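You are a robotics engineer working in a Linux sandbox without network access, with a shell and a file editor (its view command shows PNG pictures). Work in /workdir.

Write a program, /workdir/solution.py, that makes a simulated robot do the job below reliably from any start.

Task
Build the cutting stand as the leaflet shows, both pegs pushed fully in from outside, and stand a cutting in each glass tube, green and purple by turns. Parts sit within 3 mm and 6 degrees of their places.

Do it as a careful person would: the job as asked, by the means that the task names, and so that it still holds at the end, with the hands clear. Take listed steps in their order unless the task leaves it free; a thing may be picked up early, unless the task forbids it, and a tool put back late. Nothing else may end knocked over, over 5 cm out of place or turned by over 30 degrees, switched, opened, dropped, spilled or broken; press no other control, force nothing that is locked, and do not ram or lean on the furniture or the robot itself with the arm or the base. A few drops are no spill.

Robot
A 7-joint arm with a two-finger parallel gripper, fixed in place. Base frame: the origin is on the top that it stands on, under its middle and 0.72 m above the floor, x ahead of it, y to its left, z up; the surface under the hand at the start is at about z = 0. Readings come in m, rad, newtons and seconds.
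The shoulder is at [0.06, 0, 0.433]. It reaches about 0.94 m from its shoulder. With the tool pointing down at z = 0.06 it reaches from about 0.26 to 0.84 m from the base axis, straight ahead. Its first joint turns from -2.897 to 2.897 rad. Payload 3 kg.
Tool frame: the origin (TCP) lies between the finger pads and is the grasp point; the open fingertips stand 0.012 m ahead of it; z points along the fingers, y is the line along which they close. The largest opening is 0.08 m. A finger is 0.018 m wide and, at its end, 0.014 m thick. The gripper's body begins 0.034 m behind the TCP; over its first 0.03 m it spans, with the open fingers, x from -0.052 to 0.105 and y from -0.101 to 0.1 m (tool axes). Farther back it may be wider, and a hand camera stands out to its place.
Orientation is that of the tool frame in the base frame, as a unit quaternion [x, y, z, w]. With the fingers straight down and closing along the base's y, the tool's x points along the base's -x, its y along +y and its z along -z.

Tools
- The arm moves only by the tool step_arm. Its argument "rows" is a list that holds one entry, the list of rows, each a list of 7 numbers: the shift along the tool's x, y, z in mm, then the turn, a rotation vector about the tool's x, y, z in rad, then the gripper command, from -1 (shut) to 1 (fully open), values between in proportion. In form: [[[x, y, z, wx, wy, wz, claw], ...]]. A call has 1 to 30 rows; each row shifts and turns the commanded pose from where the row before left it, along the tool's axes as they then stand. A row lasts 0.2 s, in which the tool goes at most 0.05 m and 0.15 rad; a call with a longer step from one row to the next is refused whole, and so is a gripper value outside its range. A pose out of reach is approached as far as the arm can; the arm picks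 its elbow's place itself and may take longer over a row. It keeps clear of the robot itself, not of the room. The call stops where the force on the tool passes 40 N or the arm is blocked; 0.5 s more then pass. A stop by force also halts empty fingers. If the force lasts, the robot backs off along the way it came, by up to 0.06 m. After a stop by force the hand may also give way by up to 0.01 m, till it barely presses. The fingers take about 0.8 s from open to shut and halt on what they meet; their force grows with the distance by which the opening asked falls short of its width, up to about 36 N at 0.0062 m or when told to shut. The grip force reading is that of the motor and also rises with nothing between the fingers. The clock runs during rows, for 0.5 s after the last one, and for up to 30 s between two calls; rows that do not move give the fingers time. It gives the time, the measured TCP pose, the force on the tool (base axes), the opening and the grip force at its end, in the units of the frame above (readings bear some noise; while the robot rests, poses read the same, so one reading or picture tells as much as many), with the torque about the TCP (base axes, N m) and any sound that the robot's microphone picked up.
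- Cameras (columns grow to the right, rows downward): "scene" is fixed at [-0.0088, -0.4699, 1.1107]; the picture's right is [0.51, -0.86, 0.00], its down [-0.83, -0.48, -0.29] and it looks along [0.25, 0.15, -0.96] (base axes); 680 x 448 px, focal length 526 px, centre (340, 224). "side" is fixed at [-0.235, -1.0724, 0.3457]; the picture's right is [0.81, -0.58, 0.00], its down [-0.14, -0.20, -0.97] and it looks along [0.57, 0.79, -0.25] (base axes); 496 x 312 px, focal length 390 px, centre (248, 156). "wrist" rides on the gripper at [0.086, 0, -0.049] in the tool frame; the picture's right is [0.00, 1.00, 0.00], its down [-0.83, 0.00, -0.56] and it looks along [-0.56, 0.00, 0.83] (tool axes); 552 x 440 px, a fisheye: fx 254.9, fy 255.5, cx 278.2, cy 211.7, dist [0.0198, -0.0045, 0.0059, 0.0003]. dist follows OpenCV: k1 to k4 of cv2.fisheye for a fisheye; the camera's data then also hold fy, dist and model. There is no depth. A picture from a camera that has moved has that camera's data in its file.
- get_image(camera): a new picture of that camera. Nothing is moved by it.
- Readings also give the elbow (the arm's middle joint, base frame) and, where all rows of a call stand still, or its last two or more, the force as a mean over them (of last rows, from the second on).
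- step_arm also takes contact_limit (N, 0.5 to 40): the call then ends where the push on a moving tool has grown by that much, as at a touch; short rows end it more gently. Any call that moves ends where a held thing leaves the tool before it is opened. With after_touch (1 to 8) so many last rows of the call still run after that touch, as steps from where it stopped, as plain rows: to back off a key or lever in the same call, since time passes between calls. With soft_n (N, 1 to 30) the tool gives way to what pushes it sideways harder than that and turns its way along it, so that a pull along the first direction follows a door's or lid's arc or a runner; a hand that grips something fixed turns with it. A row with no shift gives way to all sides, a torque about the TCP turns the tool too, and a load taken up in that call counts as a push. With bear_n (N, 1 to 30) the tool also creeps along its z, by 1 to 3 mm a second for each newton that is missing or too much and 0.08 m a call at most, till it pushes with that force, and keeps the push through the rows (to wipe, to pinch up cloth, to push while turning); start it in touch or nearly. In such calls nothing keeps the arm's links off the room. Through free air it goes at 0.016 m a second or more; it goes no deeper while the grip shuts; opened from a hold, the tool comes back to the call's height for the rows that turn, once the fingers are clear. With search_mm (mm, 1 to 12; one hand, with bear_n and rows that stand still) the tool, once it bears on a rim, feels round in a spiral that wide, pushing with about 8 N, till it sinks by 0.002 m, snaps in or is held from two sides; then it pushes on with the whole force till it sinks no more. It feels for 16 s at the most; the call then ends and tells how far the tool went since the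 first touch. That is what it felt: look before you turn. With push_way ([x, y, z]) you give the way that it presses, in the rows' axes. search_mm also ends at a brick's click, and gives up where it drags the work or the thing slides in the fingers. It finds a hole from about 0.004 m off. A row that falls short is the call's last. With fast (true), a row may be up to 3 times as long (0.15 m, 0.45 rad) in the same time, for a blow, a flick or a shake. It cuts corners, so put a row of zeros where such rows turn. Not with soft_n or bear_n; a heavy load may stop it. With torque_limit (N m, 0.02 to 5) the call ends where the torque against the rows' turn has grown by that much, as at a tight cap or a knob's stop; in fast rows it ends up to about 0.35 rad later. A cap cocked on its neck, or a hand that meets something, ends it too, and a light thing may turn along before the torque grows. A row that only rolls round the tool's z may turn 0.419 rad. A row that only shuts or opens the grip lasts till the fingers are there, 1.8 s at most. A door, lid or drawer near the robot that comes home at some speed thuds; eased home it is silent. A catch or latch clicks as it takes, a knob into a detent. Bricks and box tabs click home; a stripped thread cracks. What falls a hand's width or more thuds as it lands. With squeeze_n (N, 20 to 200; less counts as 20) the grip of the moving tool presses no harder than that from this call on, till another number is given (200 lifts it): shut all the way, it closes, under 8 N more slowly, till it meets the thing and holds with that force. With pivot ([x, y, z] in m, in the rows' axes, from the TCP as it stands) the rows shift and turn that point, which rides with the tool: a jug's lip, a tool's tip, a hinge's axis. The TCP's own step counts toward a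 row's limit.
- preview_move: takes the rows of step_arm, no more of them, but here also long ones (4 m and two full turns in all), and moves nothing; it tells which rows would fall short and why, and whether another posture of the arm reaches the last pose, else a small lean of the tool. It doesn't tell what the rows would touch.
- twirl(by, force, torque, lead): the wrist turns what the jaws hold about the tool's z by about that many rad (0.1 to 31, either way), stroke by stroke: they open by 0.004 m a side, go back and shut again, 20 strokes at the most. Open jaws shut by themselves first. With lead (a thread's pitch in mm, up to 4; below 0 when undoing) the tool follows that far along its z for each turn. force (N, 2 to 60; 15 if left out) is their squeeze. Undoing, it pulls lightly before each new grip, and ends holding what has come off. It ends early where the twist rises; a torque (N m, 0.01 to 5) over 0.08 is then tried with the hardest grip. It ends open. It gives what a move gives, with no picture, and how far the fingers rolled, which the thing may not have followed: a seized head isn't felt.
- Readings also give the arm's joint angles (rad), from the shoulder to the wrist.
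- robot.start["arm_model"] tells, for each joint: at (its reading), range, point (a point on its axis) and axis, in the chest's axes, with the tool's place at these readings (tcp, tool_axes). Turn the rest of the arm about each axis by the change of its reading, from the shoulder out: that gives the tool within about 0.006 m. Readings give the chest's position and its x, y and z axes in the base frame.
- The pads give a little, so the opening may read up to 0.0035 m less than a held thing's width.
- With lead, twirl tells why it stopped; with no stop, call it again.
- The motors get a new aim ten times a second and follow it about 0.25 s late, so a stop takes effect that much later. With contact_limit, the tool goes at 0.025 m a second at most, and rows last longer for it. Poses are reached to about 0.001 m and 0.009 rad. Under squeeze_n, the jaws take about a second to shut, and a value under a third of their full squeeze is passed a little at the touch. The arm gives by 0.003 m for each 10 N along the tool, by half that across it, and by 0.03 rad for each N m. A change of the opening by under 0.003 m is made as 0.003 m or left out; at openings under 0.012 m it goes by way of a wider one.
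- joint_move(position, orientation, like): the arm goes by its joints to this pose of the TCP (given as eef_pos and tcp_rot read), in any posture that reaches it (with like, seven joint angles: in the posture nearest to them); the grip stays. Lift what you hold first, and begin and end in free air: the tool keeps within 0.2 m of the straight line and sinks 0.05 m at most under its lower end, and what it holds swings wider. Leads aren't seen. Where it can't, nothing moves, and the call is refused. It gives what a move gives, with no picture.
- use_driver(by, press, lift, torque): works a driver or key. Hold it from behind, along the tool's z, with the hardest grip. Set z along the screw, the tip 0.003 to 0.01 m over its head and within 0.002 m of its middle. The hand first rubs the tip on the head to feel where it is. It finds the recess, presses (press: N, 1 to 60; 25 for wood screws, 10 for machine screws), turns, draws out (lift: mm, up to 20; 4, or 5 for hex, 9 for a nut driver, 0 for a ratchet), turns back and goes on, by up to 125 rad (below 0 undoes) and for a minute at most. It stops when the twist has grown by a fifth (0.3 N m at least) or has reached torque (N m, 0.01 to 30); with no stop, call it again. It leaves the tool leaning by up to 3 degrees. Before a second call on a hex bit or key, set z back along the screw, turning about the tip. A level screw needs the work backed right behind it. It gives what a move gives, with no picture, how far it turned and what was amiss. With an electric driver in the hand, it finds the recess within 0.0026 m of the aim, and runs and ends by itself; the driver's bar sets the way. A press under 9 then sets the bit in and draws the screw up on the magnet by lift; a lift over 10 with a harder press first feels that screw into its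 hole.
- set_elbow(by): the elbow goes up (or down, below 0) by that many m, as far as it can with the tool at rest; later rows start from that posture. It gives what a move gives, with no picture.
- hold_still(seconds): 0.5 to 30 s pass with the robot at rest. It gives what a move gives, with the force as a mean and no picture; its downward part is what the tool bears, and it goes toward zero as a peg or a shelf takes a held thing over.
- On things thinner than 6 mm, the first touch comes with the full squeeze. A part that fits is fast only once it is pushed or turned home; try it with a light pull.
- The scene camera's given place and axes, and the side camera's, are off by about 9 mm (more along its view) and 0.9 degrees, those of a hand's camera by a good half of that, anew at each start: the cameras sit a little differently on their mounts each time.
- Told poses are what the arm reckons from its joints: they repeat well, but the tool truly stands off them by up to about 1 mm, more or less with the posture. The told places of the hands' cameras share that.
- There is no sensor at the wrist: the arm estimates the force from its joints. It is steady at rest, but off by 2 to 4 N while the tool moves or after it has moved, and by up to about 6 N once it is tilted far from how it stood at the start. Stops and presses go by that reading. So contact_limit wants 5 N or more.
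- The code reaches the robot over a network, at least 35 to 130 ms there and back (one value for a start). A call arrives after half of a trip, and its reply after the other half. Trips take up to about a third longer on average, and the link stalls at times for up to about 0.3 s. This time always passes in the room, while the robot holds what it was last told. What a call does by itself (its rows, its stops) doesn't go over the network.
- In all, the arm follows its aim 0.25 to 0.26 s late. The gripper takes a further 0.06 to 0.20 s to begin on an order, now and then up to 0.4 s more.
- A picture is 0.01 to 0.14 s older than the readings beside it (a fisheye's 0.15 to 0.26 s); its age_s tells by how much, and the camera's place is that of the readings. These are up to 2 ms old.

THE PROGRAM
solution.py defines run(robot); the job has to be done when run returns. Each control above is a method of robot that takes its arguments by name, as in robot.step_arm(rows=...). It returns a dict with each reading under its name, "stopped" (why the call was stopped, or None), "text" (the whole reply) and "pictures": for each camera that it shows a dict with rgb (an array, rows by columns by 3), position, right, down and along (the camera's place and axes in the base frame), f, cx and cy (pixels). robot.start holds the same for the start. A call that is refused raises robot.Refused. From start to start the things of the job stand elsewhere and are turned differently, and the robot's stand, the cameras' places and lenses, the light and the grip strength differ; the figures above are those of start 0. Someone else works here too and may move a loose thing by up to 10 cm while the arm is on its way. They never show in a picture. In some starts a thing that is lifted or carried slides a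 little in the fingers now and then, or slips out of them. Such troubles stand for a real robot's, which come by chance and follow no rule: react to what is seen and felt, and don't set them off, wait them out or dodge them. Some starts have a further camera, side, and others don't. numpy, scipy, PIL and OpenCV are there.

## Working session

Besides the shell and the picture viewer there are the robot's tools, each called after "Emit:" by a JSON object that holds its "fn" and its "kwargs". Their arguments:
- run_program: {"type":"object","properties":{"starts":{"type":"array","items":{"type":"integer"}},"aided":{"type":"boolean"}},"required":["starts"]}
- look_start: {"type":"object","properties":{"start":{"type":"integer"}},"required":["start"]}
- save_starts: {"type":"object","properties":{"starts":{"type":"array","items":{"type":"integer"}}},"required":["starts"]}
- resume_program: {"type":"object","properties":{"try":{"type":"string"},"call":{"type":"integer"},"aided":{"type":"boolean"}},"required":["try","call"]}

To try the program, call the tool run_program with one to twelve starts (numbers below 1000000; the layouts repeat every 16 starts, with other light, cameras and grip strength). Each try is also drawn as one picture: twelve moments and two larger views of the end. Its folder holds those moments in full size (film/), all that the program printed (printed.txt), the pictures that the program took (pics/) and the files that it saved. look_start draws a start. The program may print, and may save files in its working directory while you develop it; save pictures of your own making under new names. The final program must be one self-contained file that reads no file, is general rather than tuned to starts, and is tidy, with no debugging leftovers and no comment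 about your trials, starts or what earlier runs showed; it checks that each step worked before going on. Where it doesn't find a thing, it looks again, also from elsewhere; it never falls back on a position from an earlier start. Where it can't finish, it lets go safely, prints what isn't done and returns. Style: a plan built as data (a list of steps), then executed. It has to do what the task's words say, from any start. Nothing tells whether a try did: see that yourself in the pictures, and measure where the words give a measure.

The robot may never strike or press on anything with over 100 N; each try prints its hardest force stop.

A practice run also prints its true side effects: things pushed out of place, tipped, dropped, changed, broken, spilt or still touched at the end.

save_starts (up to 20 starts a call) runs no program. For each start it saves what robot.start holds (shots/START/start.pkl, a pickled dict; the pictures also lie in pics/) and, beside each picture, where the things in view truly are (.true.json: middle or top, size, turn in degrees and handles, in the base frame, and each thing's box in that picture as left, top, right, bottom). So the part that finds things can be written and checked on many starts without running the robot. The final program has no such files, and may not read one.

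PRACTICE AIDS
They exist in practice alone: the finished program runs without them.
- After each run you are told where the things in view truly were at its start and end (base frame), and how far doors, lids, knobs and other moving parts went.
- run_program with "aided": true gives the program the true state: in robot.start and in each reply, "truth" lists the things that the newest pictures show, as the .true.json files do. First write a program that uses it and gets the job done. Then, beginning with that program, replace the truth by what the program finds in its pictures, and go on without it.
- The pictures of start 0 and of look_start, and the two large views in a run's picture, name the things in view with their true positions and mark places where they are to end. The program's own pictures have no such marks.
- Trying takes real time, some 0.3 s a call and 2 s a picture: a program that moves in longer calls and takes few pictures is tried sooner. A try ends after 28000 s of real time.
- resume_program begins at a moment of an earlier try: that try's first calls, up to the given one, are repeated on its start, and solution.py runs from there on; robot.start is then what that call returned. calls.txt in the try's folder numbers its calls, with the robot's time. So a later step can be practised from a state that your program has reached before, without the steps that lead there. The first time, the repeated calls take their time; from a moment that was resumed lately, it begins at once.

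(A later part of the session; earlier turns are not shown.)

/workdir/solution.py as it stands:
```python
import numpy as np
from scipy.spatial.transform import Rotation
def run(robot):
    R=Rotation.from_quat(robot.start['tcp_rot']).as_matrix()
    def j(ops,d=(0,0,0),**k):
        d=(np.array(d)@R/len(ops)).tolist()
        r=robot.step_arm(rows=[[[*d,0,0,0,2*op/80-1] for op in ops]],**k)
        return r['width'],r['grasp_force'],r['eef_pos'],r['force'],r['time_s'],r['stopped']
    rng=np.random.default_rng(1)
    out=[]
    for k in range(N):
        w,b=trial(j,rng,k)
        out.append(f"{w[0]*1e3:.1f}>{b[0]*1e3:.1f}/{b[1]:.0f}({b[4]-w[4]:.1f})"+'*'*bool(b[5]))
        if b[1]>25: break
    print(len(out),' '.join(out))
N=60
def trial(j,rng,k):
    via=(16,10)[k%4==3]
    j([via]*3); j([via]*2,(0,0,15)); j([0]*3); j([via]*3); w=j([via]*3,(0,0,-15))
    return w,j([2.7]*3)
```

```bash
cd /workdir && ls && wc -l src/* && cat build.sh && cat src/80_job*
```

```text
ba0.py
ba1.py
build.sh
cal0.npy
cal7.npy
dev.py
devtail.py
dims.py
dims2.py
dims3.py
e1.py
ed.py
empty.py
fit7.pkl
head_x.py
kin.py
lg.sh
lib0.py
mkres.py
ov.py
pics
py
restore.py
runs
scenecal.pkl
sheet.py
shots
sol_035.py
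solution.py
src
src_008
src_018
src_024
src_028
src_031
src_035
start0
states8.pkl
syn1.txt
t1.py
t10.py
t11.py
t12.py
t13.py
t14.py
t15.py
t16.py
t17.py
t18.py
t19.py
t2.py
t20.py
t21.py
t22.py
t23.py
t24.py
t25.py
t26.py
t27.py
t28.py
t29.py
t3.py
t30.py
t31.py
t32.py
t33.py
t34.py
t35.py
t36.py
t37.py
t38.py
t39.py
t4.py
t40.py
t41.py
t42.py
t43.py
t44.py
t45.py
t46.py
t47.py
t48.py
t49.py
t5.py
t50.py
t51.py
t52.py
t53.py
t54.py
t55.py
t56.py
t57.py
t58.py
t59.py
t6.py
t60.py
t61.py
t62.py
t63.py
t64.py
t65.py
t66.py
t67.py
t68.py
t69.py
t7.py
t70.py
t71.py
t72.py
t73.py
t74.py
t8.py
t9.py
top.py
util.py
v
x1.py
x2.py
x3.py
x4.py
x43.py
x5.py
x6.py
x7.py
xp.py
   100 src/00_head.py
   301 src/10_shapes.py
   313 src/20_vision.py
   168 src/25_plants.py
   295 src/30_reach.py
   117 src/40_arm.py
   135 src/50_grips.py
   219 src/55_plan.py
   155 src/60_loosen.py
   342 src/70_bench.py
   404 src/75_work.py
   252 src/80_job.py
    72 src/90_run.py
  2873 total
#!/bin/bash
cd /workdir
if [ "$1" = final ]; then cat src/*.py | grep -v '# dev$' > solution.py; else cat src/*.py devtail.py > solution.py; fi
[ -n "$2" ] && cat $2 >> solution.py
python -c "import ast;ast.parse(open('solution.py').read())" && wc -l solution.py


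# ---------------------------------------------------------------- building the stand

# A mouth that a part's tips have to get into, in mm: how far before the part's place it lies, how far before it the
# part is lined up, how far past it the part is then sent, how far past it a tip must get to count as in, and the play
# in the two directions across the way. Where the play is least, the tries are set off along a spiral with this stride.
# With feel, a tip that bears on the rim feels round for the mouth.
Gate = collections.namedtuple("Gate", "mouth hover plunge passed play stride tries feel", defaults=[False])
PECKS = [0.6 * np.sqrt(k) * heading(2.4 * k)[:2] for k in [0, *range(20)]]
PEG_TILT = spot(24, 0, 0) @ pose(turn=3 * DEG * EY) @ spot(-24, 0, 0)       # head up, as the end leans under the push
PRESSES = [(1.4, 6), (1.8, 8), (2.2, 10)]   # mm: a peg that stands out farther than this is pushed this far past its place
GLASS = Shape().solid([-93, -13, 0], [93, 13, TUBE_LENGTH - 3])     # the row of tubes, behind which a stem fades


def posed(goal, tips, shifts, lead):
    """The goal, turned and shifted so that its tips are off by these shifts; the leading tip exactly so."""
    points = carry(goal, tips)
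    span = points[-1] - points[0]
    turn = np.cross(span, shifts[-1] - shifts[0]) / max(span @ span, 1e-9)
    return pose(points[lead] + shifts[lead], turn) @ pose(-points[lead]) @ goal


def seat_of(step, kind, base):
    """The poses in which a part fills a step's place, and the way there, in the base frame."""
    if kind == "peg":
        turns = pose(turn=np.outer(np.arange(4) * np.pi / 2, EX))
    else:
        turns = turned(np.arange(0, 360, 15 if kind == "tube" else 180) * DEG)

    def rigid(grip):
        return base @ step.place @ turns, np.zeros(len(turns))

    def dropped(grip):
        """A cutting is let go with the fingers over the tube's rim, and best with its wide leaves across the stand."""
        low = grip.T[2, 3] / MM - fingertip(np.arccos(-grip.T[2, 2]) / DEG)
        ups, yaws = (a.ravel() for a in np.meshgrid(max(TUBE_LENGTH + 2 - low, 0) + np.array([0, 25]),
                                                    np.arange(24) * 15 * DEG - np.arctan2(-grip.T[0, 1], grip.T[1, 1])))
        return base @ step.place @ pose(np.outer(ups * MM, EZ), np.outer(yaws, EZ)), ups / 40 + 1.5 * np.sin(yaws) ** 2

    return Seat(dropped if kind == "cutting" else rigid, list(np.array(step.way) * MM @ base[:3, :3].T))


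@functools.lru_cache(None)
def pushes():
    """Poses of the shut hand, in a peg's axes, in which a fingertip lies against its head."""
    found = []
    for yaw, tilt, roll in itertools.product(range(0, 360, 90), range(-15, 61, 15), steps(45, 15)):
        T = pose(turn=-tilt * DEG * EY) @ frame((0, 0, 0), -EZ, heading(yaw * DEG))
        corners = carry(T, FINGERTIPS)
        T = moved(T, np.array([-16 + 10 * min(tilt * DEG, 0), 0, -3.5 * (tilt <= 0)]) * MM - corners[np.argmax(corners[:, 0])] * [1, 0, 1])
        found.append(Grip(pose(turn=roll * DEG * EX) @ T, 0.0, 0.0, 0.0))
    return found


class Builder(Handler):
    """The actions that the plan is made of."""

    def __init__(self, bench):
        super().__init__(bench)
        self.fumbles = 0        # how often the part in the hand has failed to go in
        self.pressed = set()    # the pegs that have been pressed home

    def survey(self, step):
        self.bench.survey()

    def make_room(self, step):
        """Slides the base or the tray a little if it stands too near to something for the hand to work there."""
        self.tidy_up()
        body = getattr(self.bench, step.part)
        for _ in range(2):
            slide = Planner(self.bench, body).elbow_room(self.origin(body), step.place)
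            if slide:
                self.drag(body, slide)
                self.tidy_up()

    def put_back(self, step):
        """Slides the board back if it has been moved far."""
        board = self.bench.board
        for _ in range(4):
            self.tidy_up()
            if board not in self.bench.bodies and not self.bench.search(board):
                raise Trouble("the board is nowhere to be seen")
            slide = Planner(self.bench, board).way_back(self.origin(board))
            if slide is None:
                return
            self.drag(board, slide)
        raise Trouble("the board doesn't go back")

    def occupant(self, step):
        """The part that has been put at a step's place, if any."""
        return next((part for part, home in self.homes.items()
                     if part.name == step.part and np.linalg.norm((home - step.place)[:3, 3]) < 0.015), None)

    def misses(self, goal):
        """How far the held part's tips are from where they'd be at a goal, in the base's axes."""
        tips = np.array(TIPS[self.part.kind]) * MM
        return carry(inv(self.stand) @ self.part.at(), tips) - carry(goal, tips)

    def tool_for(self, goal):
        """The tool's pose that has the held part at a goal in the base's axes."""
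        return self.base.T @ goal @ inv(self.part.T)

    def line_up_at(self, goal, lead, axis, tolerances):
        """Brings the held part to a goal in free air, till the picture shows its leading tip there."""
        tip, axes = np.array(TIPS[self.part.kind][lead]) * MM, self.base.T[:3, :3]
        for _ in range(3):
            self.arm.land(self.tool_for(goal), carry(self.part.T, tip), axes @ axis, tolerances @ axes.T)
            self.measure()
            note("  before", self.misses(goal).ravel() / MM)  # dev
            if np.linalg.norm(tolerances @ self.misses(goal)[lead]) < 1.6:
                break

    def feed(self, goal, axis, gate, aside):
        """Gets the held part's tips through a gate, one after the other. aside keeps where each of them went in."""
        tips = np.array(TIPS[self.part.kind]) * MM
        across = np.array([v for v in np.eye(3) if abs(v @ axis) < 0.5])
        tolerances = across / (0.55 * MM * np.array(gate.play))[:, None]
        strides = np.equal(gate.play, min(gate.play)) * gate.stride * MM
        stroke, centres = (gate.hover + gate.plunge) * MM, aside.copy()
        pecks = [iter(PECKS[:gate.tries]) for _ in tips]
        while (waiting := self.misses(goal) @ axis > (gate.mouth - gate.passed) * MM).any():
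            lead = np.argmin(np.linalg.norm(carry(self.part.T, tips), axis=1) + ~waiting)
            peck = next(pecks[lead], None)
            if peck is None:
                raise Trouble(f"the {self.part.name} doesn't go in")
            aside[lead] = centres[lead] + strides * peck @ across
            heights = (gate.mouth + gate.hover) * MM + stroke * np.where(waiting, np.arange(len(tips)) != lead, -1)
            before = posed(goal, tips, aside + np.outer(heights, axis), lead)
            note("  gate", gate.mouth, "tip", lead, aside[lead] / MM)  # dev
            self.line_up_at(before, lead, axis, tolerances)
            inward = -self.base.T[:3, :3] @ axis
            if not self.glide([moved(self.arm.aim, stroke * inward)], 7) and gate.feel:
                self.arm.feel(inward)
            self.measure()
            note("  inside", self.misses(moved(goal, gate.mouth * MM * axis)).ravel() / MM)  # dev

    def send_home(self, goal, axis, gates):
        """Feeds the held part through the gates, and on to its goal as far as it goes without force."""
        tips = np.array(TIPS[self.part.kind]) * MM
        aside = np.zeros_like(tips)
        if self.part.kind == "tube":
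            self.line_up_at(moved(goal, (CUP_DEPTH + TOP_SEAT + RAIL_THICK + 5) * MM * EZ), 0, axis, np.array([EX, EY]) / (0.6 * MM))
            self.sink((self.base.T @ goal)[2, 3])
            return
        for _ in range(4):
            for gate in gates:
                self.feed(goal, axis, gate, aside)
            if self.part.kind == "peg" or (self.misses(goal) @ axis).max() < 1.5 * MM:
                return
            if self.part.kind == "cutting":
                self.glide([moved(self.arm.aim, -(self.misses(goal)[0] @ axis) * EZ)], 7)
                if self.misses(goal)[0] @ axis < (gates[0].mouth - 30) * MM:       # from here it slides the rest of the way
                    return
                break
            self.arm.aim = blend(self.arm.aim, self.arm.T, 0.4)
            self.glide([self.tool_for(posed(goal, tips, aside, 0))], 7)
            self.measure()
            note("  home", self.misses(goal).ravel() / MM)  # dev
        if (self.misses(goal) @ axis).max() > 0.006:
            raise Trouble(f"the {self.part.name} doesn't go all the way down")

    def install(self, step):
        """Puts a part in its place, unless one sits there already."""
        self.tidy_up()
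        if self.base not in self.bench.bodies and not self.bench.search(self.base):
            raise Trouble("the stand is nowhere to be seen")
        if self.occupant(step):
            self.inspect(self.occupant(step), step)
            return
        kind = next(part.kind for part in self.bench.parts if part.name == step.part)
        seat = seat_of(step, kind, self.base.T)
        if self.part and self.fumbles > (self.part.kind in ("end", "rail")):
            self.park(seat if self.part.name == step.part else None)
        self.fumbles *= self.part is not None
        put = self.bring(step.part, seat)
        part, goal, way = self.part, inv(self.base.T) @ put.goal, np.array(step.way) * MM
        self.bench.go(put.q)
        self.find_stand()
        self.fumbles += 1
        if kind == "peg" and gap(inv(part.T), self.grip.T)[1] > 6 * DEG:
            raise Trouble("the peg has turned in the fingers")
        self.way_out = [self.tool_for(moved(goal, shift)) for shift in way[::-1]]
        self.glide(self.way_out[::-1], 10)
        axis = unit(way[-1])
        raised = (goal - step.place)[:3, 3] @ axis / MM
        tilt = step.place @ PEG_TILT @ inv(step.place) if kind == "peg" else np.eye(4)
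        self.send_home(tilt @ goal, axis, [gate._replace(mouth=gate.mouth - raised) for gate in step.gates])
        self.release(put.retreat, self.base)
        self.homes[part] = moved(goal, -raised * MM * axis)
        self.pressed.discard(part)
        self.leave()
        self.inspect(part, step)

    def sight(self, part, axis):
        """Measures a part on the stand, which may stand out along an axis."""
        home, bench, views = self.homes[part], self.bench, []
        for _ in range(4):
            if views or part.kind in ("peg", "cutting"):
                bench.go(bench.vantage(bench.outline(part), 0.2, views, steep=0.3, stem=self.base.T[:3, 0]))
            self.find_stand()
            views.append(self.view)
            if part.kind == "cutting":
                part.T = home
                part.T = home @ leanings()[likeness(part, leanings(), views[-2:]).argmax()]
                match = fit_cutting(part, views[-2:], bench.bodies + [Body("glass", GLASS, self.base.T)], spread(1, [0.7, 0.7, 8]))
            else:
                part.T, outs = home, inv(home) @ pose(np.outer(np.arange(45 if part.kind == "tube" else 25) * MM, axis)) @ home
                match, _ = track(part, home, PLAY[part.kind], outs, views[-1:], bench.bodies, doubt=0.1 * (part.kind != "peg"))
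            note("  sight", part.name, match, show(inv(home) @ part.T))  # dev
            if match.count >= 10 and (match.share > 0.7 and len(views) > 1 if part.kind == "cutting" else match.share > 0.55):
                return
        raise self.lose(part, "doesn't show on the stand")

    def inspect(self, part, step):
        """Makes sure that a part sits in its place; a peg is pressed home."""
        axis, tips = unit(step.way[-1]), np.array(TIPS[part.kind]) * MM

        def measured():
            self.sight(part, axis)
            return carry(part.T, tips) - carry(self.homes[part], tips)

        off = measured()
        if part.kind == "peg":
            for allowed, beyond in PRESSES:
                if (off[0] @ axis > allowed * MM or part not in self.pressed) and self.press(part, step, beyond * MM):
                    off = measured()
            if off[0] @ axis > 2.4 * MM:
                raise Trouble("the peg doesn't go fully in")
        elif part.kind != "cutting" and np.linalg.norm(off, axis=1).max() > 2.2 * MM:
            del self.homes[part]
            raise Trouble(f"the {part.name} doesn't sit right")

    def press(self, peg, step, beyond):
        """Pushes a peg in with a fingertip, if there is room. A head that hangs before the rail's end is lifted on the way."""
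        axis = unit(step.way[-1])
        out = (peg.T - step.place)[:3, 3] @ axis
        start = [(out + 0.01) * axis + height * EZ for height in (0.035, 0)]
        seat = Seat(lambda grip: ([self.base.T @ step.place], [0.0]), list(start @ self.base.T[:3, :3].T))
        push, put = Planner(self.bench, peg).best_put(pushes(), seat)
        if put is None:
            return False
        self.come(put.q, 0.0)
        self.find_stand()
        up = (out > 0.011) * 0.003 * EZ
        shifts = start + [(out - 0.003) * axis, (out - 0.004) * axis + up, up - beyond * axis]
        tools = [self.base.T @ moved(step.place, shift) @ push.T for shift in shifts]
        self.way_out = tools[1::-1]
        self.glide(tools, 10)
        self.pressed.add(peg)
        self.leave()
        return True
```

```bash
cd /workdir && cat src/75_work* src/90_run*
```

```text
# ---------------------------------------------------------------- handling the parts

PLACED = spread([2, 2, 1.2], [0.25, 0.25, 1])           # the stand, as a close picture may show it
RESTING = spread([3, 3, 1], [0.7, 0.7, 4])              # a loose part, likewise
IN_HAND = spread([0.45, 0.3, 0.45], 0.35)               # a held part, in the tool's axes
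PLAY = {"end": spread([0.4, 0.4, 0.2], [0.3, 0.6, 1]), "rail": spread([0.4, 0.4, 0.2], [0.5, 0.1, 0.15]),
        "peg": spread([2, 0.4, 0.4], [4, 2, 2]), "tube": spread([0.6, 0.6, 0.5], [0.5, 0.5, 1])}
# How things may have moved since the last look: a loose part, the stand, a part in the fingers.
NUDGES = mixes([steps(12, 2), steps(12, 2), 0], [0, 0, steps(8, 2)])
SHOVES = mixes([steps(20, 1), steps(5, 1), 0], [0, 0, steps(1.5, 0.5)])
SLIDES = mixes([steps(6, 1), 0, steps(6, 1)], [0, steps(12, 0.5), 0])
# Pushed along its length, the stand leans on its loose ends before it slides.
LEANS = np.concatenate([shove @ (np.eye(4) + np.multiply.outer(steps(0.08, 0.01), np.outer([1, 0, 0, 0], [0, 0, 1, 0])))
                        for shove in mixes([steps(12, 1), steps(2, 1), 0], [0, 0, steps(0.5, 0.5)])])
# The opening (m) and the squeeze (N) that a grip asks for. A stem is held by its give, as a shut grip would crush it.
CLASPS = collections.defaultdict(lambda: (0.0, 200), tube=(0.0, 25), cutting=(0.0027, 200))


class Handler:
    """Takes parts, keeps track of them in the hand and lets them go."""

    def __init__(self, bench):
        self.bench, self.arm, self.base = bench, bench.arm, bench.base
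        self.homes = {}         # where each part on the stand belongs, in the base's axes
        self.part = None        # the part in the hand ...
        self.grip = None        # ... the grip on it ...
        self.anchor = None      # ... and where it should be in the tool's axes
        self.view = None        # the last picture of the stand ...
        self.stand = None       # ... and its pose in it, with its lean
        self.way_out = []       # poses of the tool that lead back to free air
        self.missed = []        # things to be searched for
        self.close_ups = {}     # the last close pictures of the cutting that is to be taken next
        self.origins = {}       # where the things that may be slid aside stood at first
        self.put_off = set()    # the cuttings that have been left for later
        self.snags = collections.Counter()      # how much oftener taking a part has failed than it was given more room

    def lose(self, body, why, stray=30):
        """Notes that a thing has to be searched for, and gives the trouble that this is."""
        if body is self.part:
            self.part = None
        else:
            self.bench.suspect(body, stray)
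        self.homes.pop(body, None)
        self.bench.lose(body)
        self.missed.append(body)
        return Trouble(f"the {body.name} {why}")

    def holding(self):
        return self.arm.squeeze > 3 and abs(self.arm.width + 0.001 - self.grip.width) < 0.0035

    def check_hold(self):
        if self.part and not self.holding():
            raise self.lose(self.part, "slipped out of the fingers")

    def glide(self, corners, touch=12, speed=0.06):
        arrived = self.arm.glide(corners, speed, touch, rest=True)
        self.check_hold()
        return arrived

    def ease(self, corners, touch):
        """Glides, and takes the last bit slowly, as it ends close to something hard."""
        near = blend(corners[-1], corners[-2], min(0.005 / gap(*corners[-2:])[0], 1))
        return self.glide(corners[:-1] + [near], touch) and self.glide(corners[-1:], touch, 0.008)

    def leave(self):
        """Takes the hand back to free air."""
        way, self.way_out = self.way_out, []
        for T in way:
            if not any(self.glide([T], touch) for touch in (10, 20)):
                raise Trouble("the hand is caught")

    # ------------------------------------------------------------ looking

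    def recognise(self, part, views):
        """Measures where a loose part rests, and makes sure that the last of the views shows it there."""
        T, bodies, board = part.at(), self.bench.bodies, self.bench.board
        before = part.T, board.T
        if part.kind == "cutting":
            fit_cutting(part, views, bodies, spread([2, 2, 3], [1.5, 1.5, 10]))
            match = cutting_match(part, views[-1:], bodies)
        elif part.parent is board:      # its rack tells more of a glass tube's place than its own faint edges
            match, _ = track(board, self.bench.levelled(board), PLACED, NUDGES, views, bodies, [(part, part.T, PLAY["tube"])])
            part.T, board.T = inv(self.bench.levelled(board)) @ part.at(), self.bench.levelled(board)
        else:
            upright = inv(pose(T[:3, 3])) @ T
            match, _ = track(part, part.T, in_axes(T, RESTING), inv(upright) @ NUDGES @ upright, views, bodies)
        note("recognise", part.name, match, show(inv(T) @ part.at()))  # dev
        if match.share < 0.5 or match.count < 4:
            part.T, board.T = before
            raise self.lose(part, "isn't where it was", 60)

    def examine(self, part):
        """Measures a loose part closely, from two sides."""
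        views = []
        for _ in range(2):
            views.append(self.bench.look_at(self.bench.outline(part), 0.2, views, steep=0.4, stem=part.at()[:3, 2]))
        self.recognise(part, views)
        self.close_ups = {part: views}

    def measure_held(self, view):
        part, bodies, last = self.part, self.bench.bodies, self.part.T
        if part.kind == "cutting":
            pads = frame(self.grip.T[2, 3] * EZ, EZ, np.cross(self.anchor[1, :3], EZ))
            swivel = 1.5 if view.shows(carry(view.tool @ self.anchor, BARE[:1]), bodies)[0] else 0.1
            for wide in (spread([0.5, 0.4, 2.5], [0.7, swivel, 8]), spread([2, 0.4, 5], [1, 8, 16])):
                part.T = self.anchor
                match = fit_cutting(part, [view], bodies, wide, pads)
                if stem_shows(part, [view], bodies, 1):
                    break
            else:
                part.T = last
        else:
            pieces = len(view.edges(part, bodies))
            if pieces < 8:
                return
            sags = pose(np.outer(np.arange(0, 26, 0.5) * MM, unit(self.arm.T[2, :3] * [-1, 0, -1])))
            for slides in {"peg": [SLIDES], "tube": [sags]}.get(part.kind, [sags, SLIDES]):
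                match, slid = track(part, self.anchor, in_axes(part.T, IN_HAND), inv(part.T) @ slides @ part.T,
                                    [view], bodies, doubt=0.12 + 4 / pieces)
                if slid:
                    self.anchor = part.T
                if match.share > 0.7:
                    break
        note("    held", round(match.share, 2), match.count, show(part.T @ self.grip.T))  # dev

    def measure(self):
        """Looks, and measures the part in the hand and the stand with what is on it. Tells whether the stand showed."""
        view, bench, base = self.arm.look(), self.bench, self.base
        self.check_hold()
        if self.part:
            self.measure_held(view)
        jumps = LEANS if self.part and self.part.kind == "peg" else SHOVES
        riders = [(body, home, PLAY[body.kind]) for body, home in self.homes.items() if body.kind in PLAY]
        before = {body: body.T for body in bench.group(base)}
        match, jumped = track(base, bench.levelled(base), PLACED, jumps, [view], bench.bodies, riders)
        upright = abs(base.T[2, 3] - BASE_TOP * MM) < 0.004 and np.abs(base.T[2, :2]).max() < 1.3 * DEG
        found = match.share > 0.55 and upright
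        if not found:
            for body, T in before.items():
                body.T = T
        self.view, self.stand, (x, y, _, position) = view, base.T, base.T[:3].T
        base.T = frame(position, np.cross(x, y), x)
        note("    stand", round(match.share, 2), match.count, jumped, show(base.T), "lean", round(x @ self.stand[:3, 2] / DEG, 1))  # dev
        return found or match.count < 15

    def find_stand(self):
        """Makes sure that the stand is where it's thought to be, if need be by a look from elsewhere."""
        if not self.measure():
            last, q = self.base.T, self.arm.q
            trouble = self.lose(self.base, "has moved", 100)
            self.tidy_up()
            if self.base not in self.bench.bodies or gap(last, self.base.T)[0] > 0.005 or gap(last, self.base.T)[1] > 2 * DEG:
                raise trouble
            self.bench.go(q)
            self.measure()

    # ------------------------------------------------------------ taking and letting go

    def come(self, q, opening):
        """Takes the empty hand to a posture, and sets its opening."""
        if opening < self.arm.opening:
            self.arm.jaws(opening)
        self.bench.go(q)
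        if opening > self.arm.opening:
            self.arm.jaws(opening)

    def fetch(self, take):
        """Takes a part, unless a last look shows it too far from where the take was planned."""
        arm, part, grip = self.arm, take.part, take.grip
        planned = part.at() @ grip.T
        self.bench.tried.append(planned)
        if part.kind == "cutting":      # counted from shut, the jaws' steps lead to a stem's clasp without an overshoot
            arm.jaws(0.0, 200)
        self.come(take.q, grip.opening)
        views = self.close_ups.pop(part, []) + [arm.look()]
        self.recognise(part, views)
        tool = part.at() @ grip.T
        if part.kind in ("tube", "cutting"):
            tool = moved(planned, carry(part.at(), grip.T[2, 3] * EZ) - carry(planned @ inv(grip.T), grip.T[2, 3] * EZ))
        distance, angle = gap(planned, tool)
        if distance > 0.005 or angle > 6 * DEG:
            self.close_ups = {part: views} if part.kind == "cutting" else {}
            self.bench.tried.pop()
            return
        self.way_out = shifted(tool, take.approach[::-1])
        self.snags[part] += 1
        self.ease(shifted(tool, take.approach + [0 * EZ]), 10)
        if gap(arm.T, tool)[0] > 0.003:
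            raise self.lose(part, "couldn't be reached")
        arm.jaws(*CLASPS[part.kind])
        self.grip = grip
        note("width", arm.width, "squeeze", arm.squeeze, "off", show(inv(tool) @ arm.T))  # dev
        if not self.holding():
            arm.jaws(grip.opening)
            raise self.lose(part, "wasn't caught")
        self.anchor = pinched(part.kind, inv(arm.T) @ part.at(), grip)
        self.part, part.parent, part.T = part, arm.hand, self.anchor
        self.way_out = shifted(arm.aim, take.lift)
        self.leave()
        self.bench.tried.pop()
        self.snags[part] = 0

    def drag(self, body, slide):
        """Slides a large thing over the table."""
        arm, bench, self.grip = self.arm, self.bench, slide.grip
        self.come(slide.q, slide.grip.opening)
        match, _ = track(body, bench.levelled(body), PLACED, NUDGES, [arm.look()], bench.bodies)
        note("drag", body.name, match, show(body.T), show(slide.goal))  # dev
        if match.share < 0.55:
            raise self.lose(body, "has moved", 100)
        tool = bench.levelled(body) @ slide.grip.T
        self.way_out = [moved(tool, 0.06 * EZ)]
        self.glide(self.way_out + [tool], 6)
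        arm.jaws(*CLASPS[body.kind])
        note("width", arm.width, "squeeze", arm.squeeze, "off", show(inv(tool) @ arm.T))  # dev
        if self.holding():
            start = arm.T
            self.glide([slide.goal @ inv(bench.levelled(body)) @ arm.aim], 28)
            body.T = arm.T @ inv(start) @ body.T
        arm.jaws(slide.grip.opening)
        self.way_out = [moved(arm.aim, 0.06 * EZ)]
        self.lose(body, "was slid aside")

    def origin(self, body):
        return self.origins.setdefault(body, self.bench.levelled(body))

    def sweep(self, move):
        """Pushes a cutting aside with the fingertips; if they land on its stem, they roll it along."""
        arm, (above, down, across, up) = self.arm, move.tools
        self.bench.tried.append(down)
        self.come(move.q, 0.0)
        self.way_out = [above]
        self.glide([above, down @ spot(0, 0, 1.5 * move.rolls)], 7)
        stroke = (across - down)[:3, 3]
        note("sweep", move.rolls, show(inv(down) @ arm.T), arm.force)  # dev
        if move.rolls:
            arm.wipe(stroke)
        else:
            self.glide([moved(arm.aim, stroke)], 8)
        note("swept", show(inv(across) @ arm.T), arm.force)  # dev
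        arm.look()  # dev
        self.way_out = [moved(arm.aim, (up - across)[:3, 3])]

    def would_free(self, cutting, move, T, seat):
        """Whether a cutting could be taken if a move left it in this pose."""
        board = self.bench.board
        kept = cutting.parent, cutting.T, board.T
        cutting.parent, cutting.T, board.T = None, T, move.goal if isinstance(move, Slide) else board.T
        take, _ = self.choose([cutting], seat)
        cutting.parent, cutting.T, board.T = kept
        return take is not None

    def plan_loosening(self, cutting, seat):
        """The best move to give a cutting more room, its pose after that, and whether it can be taken then."""
        options = list(itertools.islice(Loosener(self.bench, cutting).moves(self.origin(self.bench.board)), 8))
        if not options:
            raise Trouble(f"no way to take the {cutting.name}")
        for move, worth, T in options:
            if worth > -MM and self.would_free(cutting, move, T, seat):
                return move, T, True
        return options[0][0], options[0][2], False

    def loosen(self, cutting, seat):
        """Gives a cutting that the hand can't get at more room. If that looks hard, the other cuttings go first."""
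        board, (move, T, frees) = self.bench.board, self.plan_loosening(cutting, seat)
        note("loosen", type(move).__name__, frees, show(inv(board.T) @ T))  # dev
        others = [part for part in self.bench.parts if part.kind == "cutting" and part.name != cutting.name and part not in self.homes]
        if others and not frees and cutting not in self.put_off:
            self.put_off.add(cutting)
            raise Trouble(f"the {cutting.name} is hard to get at")
        self.snags[cutting] = max(self.snags[cutting] - 1, -1)
        if isinstance(move, Slide):
            self.drag(board, move)
        else:
            self.sweep(move)
        cutting.parent, cutting.T, self.close_ups = None, T, {}
        self.lose(cutting, "was moved aside", 40)

    def plan_put(self, seat):
        """How to put the held part at a seat; None if it can't be done with this grip."""
        return Planner(self.bench, self.part).best_put([self.grip._replace(T=inv(self.part.T))], seat)[1]

    def release(self, retreat, parent=None):
        part, self.part = self.part, None
        part.ride(parent)
        self.arm.jaws(self.grip.opening)
        self.way_out = shifted(self.arm.aim, retreat)

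    def sink(self, bottom):
        """Lowers the held tube to a height, and feels for the hole wherever it bears on a rim."""
        def short():
            return self.part.at()[2, 3] - bottom

        self.glide([moved(self.arm.aim, -(short() + 0.003) * EZ)], 7)
        before = np.inf
        while 0.002 < short() < before - 0.004:
            before = short()
            note("  short", before / MM)  # dev
            self.arm.feel(-EZ)
            self.check_hold()
        if short() > 0.002:
            self.measure_held(self.arm.look())
        note("  short", short() / MM)  # dev
        if short() > 0.004:
            raise Trouble("the tube doesn't go in")

    def plan_parking(self, seat):
        """How to put the held part down; if it can be, such that a new grip then leads to the seat."""
        part, puts = self.part, []
        while len(puts) < 8 and (put := self.plan_put(Planner(self.bench, part).parking([put.goal for put in puts]))):
            if seat is None or self.best_take(Body(part.name, part.shape, put.goal, kind=part.kind), seat, "seat"):
                return put
            puts.append(put)
        if not puts:
            raise Trouble(f"no place to put the {part.name} down")
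        return puts[0]

    def park(self, seat=None):
        """Puts the held part down on the table, on its way to a seat."""
        part, put = self.part, self.plan_parking(seat)
        self.bench.go(put.q)
        self.check_hold()
        self.measure_held(self.arm.look())
        tool = put.goal @ inv(part.T)
        self.way_out = shifted(tool, put.way)
        if part.kind == "tube":
            self.glide(self.way_out, 7)
            self.sink(put.goal[2, 3])
        else:
            self.ease(self.way_out + [tool], 7)
        self.release(put.retreat)
        self.leave()
        self.lose(part, "was put down")

    def let_go(self):
        """Puts down what is still in the hand, if need be straight below, and takes the hand clear."""
        with contextlib.suppress(*self.arm.mishaps):
            self.leave()
            if self.part:
                self.park()
        if self.part:
            above = self.arm.aim
            self.arm.glide([moved(above, -above[2, 3] * EZ)], touch=7)
            self.release([])
            self.arm.glide([above], touch=12)

    def tidy_up(self):
        """Takes the hand to free air, and finds what has been lost."""
        self.check_hold()
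        self.leave()
        while self.missed:
            self.bench.search(self.missed.pop(0))

    def best_take(self, part, seat, purpose):
        """The best take of a part that leads to the seat, to a parking place, or to one by any grip that will hold."""
        planner = Planner(self.bench, part, grazing=purpose == "rescue" and part.kind == "cutting")
        if part.kind != "cutting":
            options = skewed_grips(part) if purpose == "rescue" else grips(part.kind)
        elif purpose == "rescue":
            options = scant_grips(part, planner.room, (0.8 + self.snags[part]) * MM)
        else:
            options = stem_grips(part)
        return options and planner.best_take(options, seat if purpose == "seat" else planner.parking())

    def choose(self, parts, seat):
        """The best take of one of these parts, if any, and whether it leads to the seat or only to a better place."""
        for purpose in ("seat", "parking", "rescue"):
            takes = [take for part in parts if (take := self.best_take(part, seat, purpose))]
            if takes:
                return min(takes, key=lambda take: take.cost), purpose == "seat"
        return None, False

    def bring(self, name, seat):
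        """Gets a part of this name into the hand, and gives the way to put it at the seat."""
        bench = self.bench
        for _ in range(14):
            self.tidy_up()
            if self.part:
                put = self.plan_put(seat) if self.part.name == name else None
                if put:
                    return put
                self.park(seat if self.part.name == name else None)
                continue
            loose = [part for part in bench.parts if part.name == name and part not in self.homes]
            known = [part for part in loose if part in bench.bodies]
            if not known and not bench.search(loose[0]):
                raise Trouble(f"the {name} is nowhere to be seen")
            known = known or loose[:1]
            take, direct = self.choose(known, seat)
            part = take.part if take else known[0]
            note("take", name, direct, take and (round(take.cost, 1), show(take.grip.T)))  # dev
            if part.kind == "cutting" and part not in self.close_ups:
                self.examine(part)
            elif take:
                self.fetch(take)
                if self.part and not direct:
                    self.park(seat)
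            elif part.kind == "cutting":
                self.loosen(part, seat)
            else:
                raise Trouble(f"no way to take the {name}")
        raise Trouble(f"the {name} can't be brought to its place")


# ---------------------------------------------------------------- the plan

# A step: what it's called, its action, the part, the part's place in the base's axes, the way there as shifts in mm,
# and the gates on that way.
Step = collections.namedtuple("Step", "text action part place way gates", defaults=[None] * 4)


def slot(mouth, play):
    """The gate of a rail's slot."""
    return Gate(mouth, 3.5, 5.5, 3.6, play, min(play), 20)


LOCK_RAIL = [Step("peg fully in its end", Builder.install, "peg", spot(side * 123.9, 0, PEG_HEIGHT, 90 + 90 * side),
                  [(side * 34, 0, 35), (side * 34, 0, 0)],
                  [Gate(24, 4, 12, 3.5, (0.9, 0.9), 1.5, 7), Gate(14, 3, 16, 4, (0.9, 0.9), 0.9, 5)])
             for side in (-1, 1)]
STAND_CUTTINGS = [Step(f"{colour} cutting in tube {tube + 1}", Builder.install, f"{colour} cutting",
                       spot(-HOLES[tube], 0, 4 - CUP_DEPTH), [(0, 0, 135)], [Gate(TUBE_LENGTH - 4, 12, 20, 10, (4, 4), 5, 6)])
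                  for tube, colour in enumerate(("green", "purple", "green", "purple", "green"))]

# The stages in their order; within a stage, a step that fails is tried again after the others.
PLAN = [
    [Step("survey of the table", Builder.survey)],
    [Step("room round the base", Builder.make_room, "base", [(-170, 0), (0, 0), (170, 0)])],
    [Step("end in the base", Builder.install, "end", spot(x, 0, 0), [(0, 0, 50)],
          [Gate(TENON, 3.5, 6, 4.5, (0.9, 0.9), 1.5, 5, feel=True)]) for x in (END_AT, -END_AT)],
    [Step("room round the tray", Builder.make_room, "tray", [(-112, -92), (-67, -92), (-40, 0), (40, 0), (-40, 87), (40, 87)])],
    [Step("lower rail on the ends", Builder.install, "lower rail", spot(0, 0, LOW_SEAT + 5), [(0, 0, 105)],
          [slot(END_TOP - LOW_SEAT, (0.55, 3)), slot(TOP_SEAT - LOW_SEAT, (2, 0.45))])],
    [Step("top rail on the ends", Builder.install, "top rail", spot(0, 0, TOP_SEAT + 5), [(0, 0, 63)],
          [slot(END_TOP - TOP_SEAT, (0.55, 1.5))])],
    LOCK_RAIL,
    [Step(f"tube {tube + 1} in the stand", Builder.install, "tube", spot(-x, 0, -CUP_DEPTH), [(0, 0, 135)], [])
     for tube, x in enumerate(HOLES)],
    STAND_CUTTINGS,
    [Step("board back in its place", Builder.put_back)],
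    LOCK_RAIL + STAND_CUTTINGS,
]
TRIES = 5


def work_through(stage, builder):
    """Carries out the steps of a stage; gives those that failed for good."""
    queue, failed = collections.deque((step, 1) for step in stage), []
    while queue:
        step, tries = queue.popleft()
        checkpoint(builder, step)  # dev
        try:
            step.action(builder, step)
        except builder.arm.mishaps as trouble:
            isinstance(trouble, Trouble) or print(_tb.format_exc())  # dev
            print(f"{step.text}: {trouble}")
            if tries < TRIES:
                queue.append((step, tries + 1))
            else:
                failed.append(step)
    return failed


def run(robot):
    builder = Builder(Bench(Arm(robot)))
    for index, stage in enumerate(PLAN):
        failed = work_through(stage, builder)
        if failed:
            builder.let_go()
            undone = failed + [step for later in PLAN[index + 1:-1] for step in later]
            print("Not done: " + "; ".join(step.text for step in undone))
            break
    else:
        print("The stand is built, with a cutting in each tube.")
```

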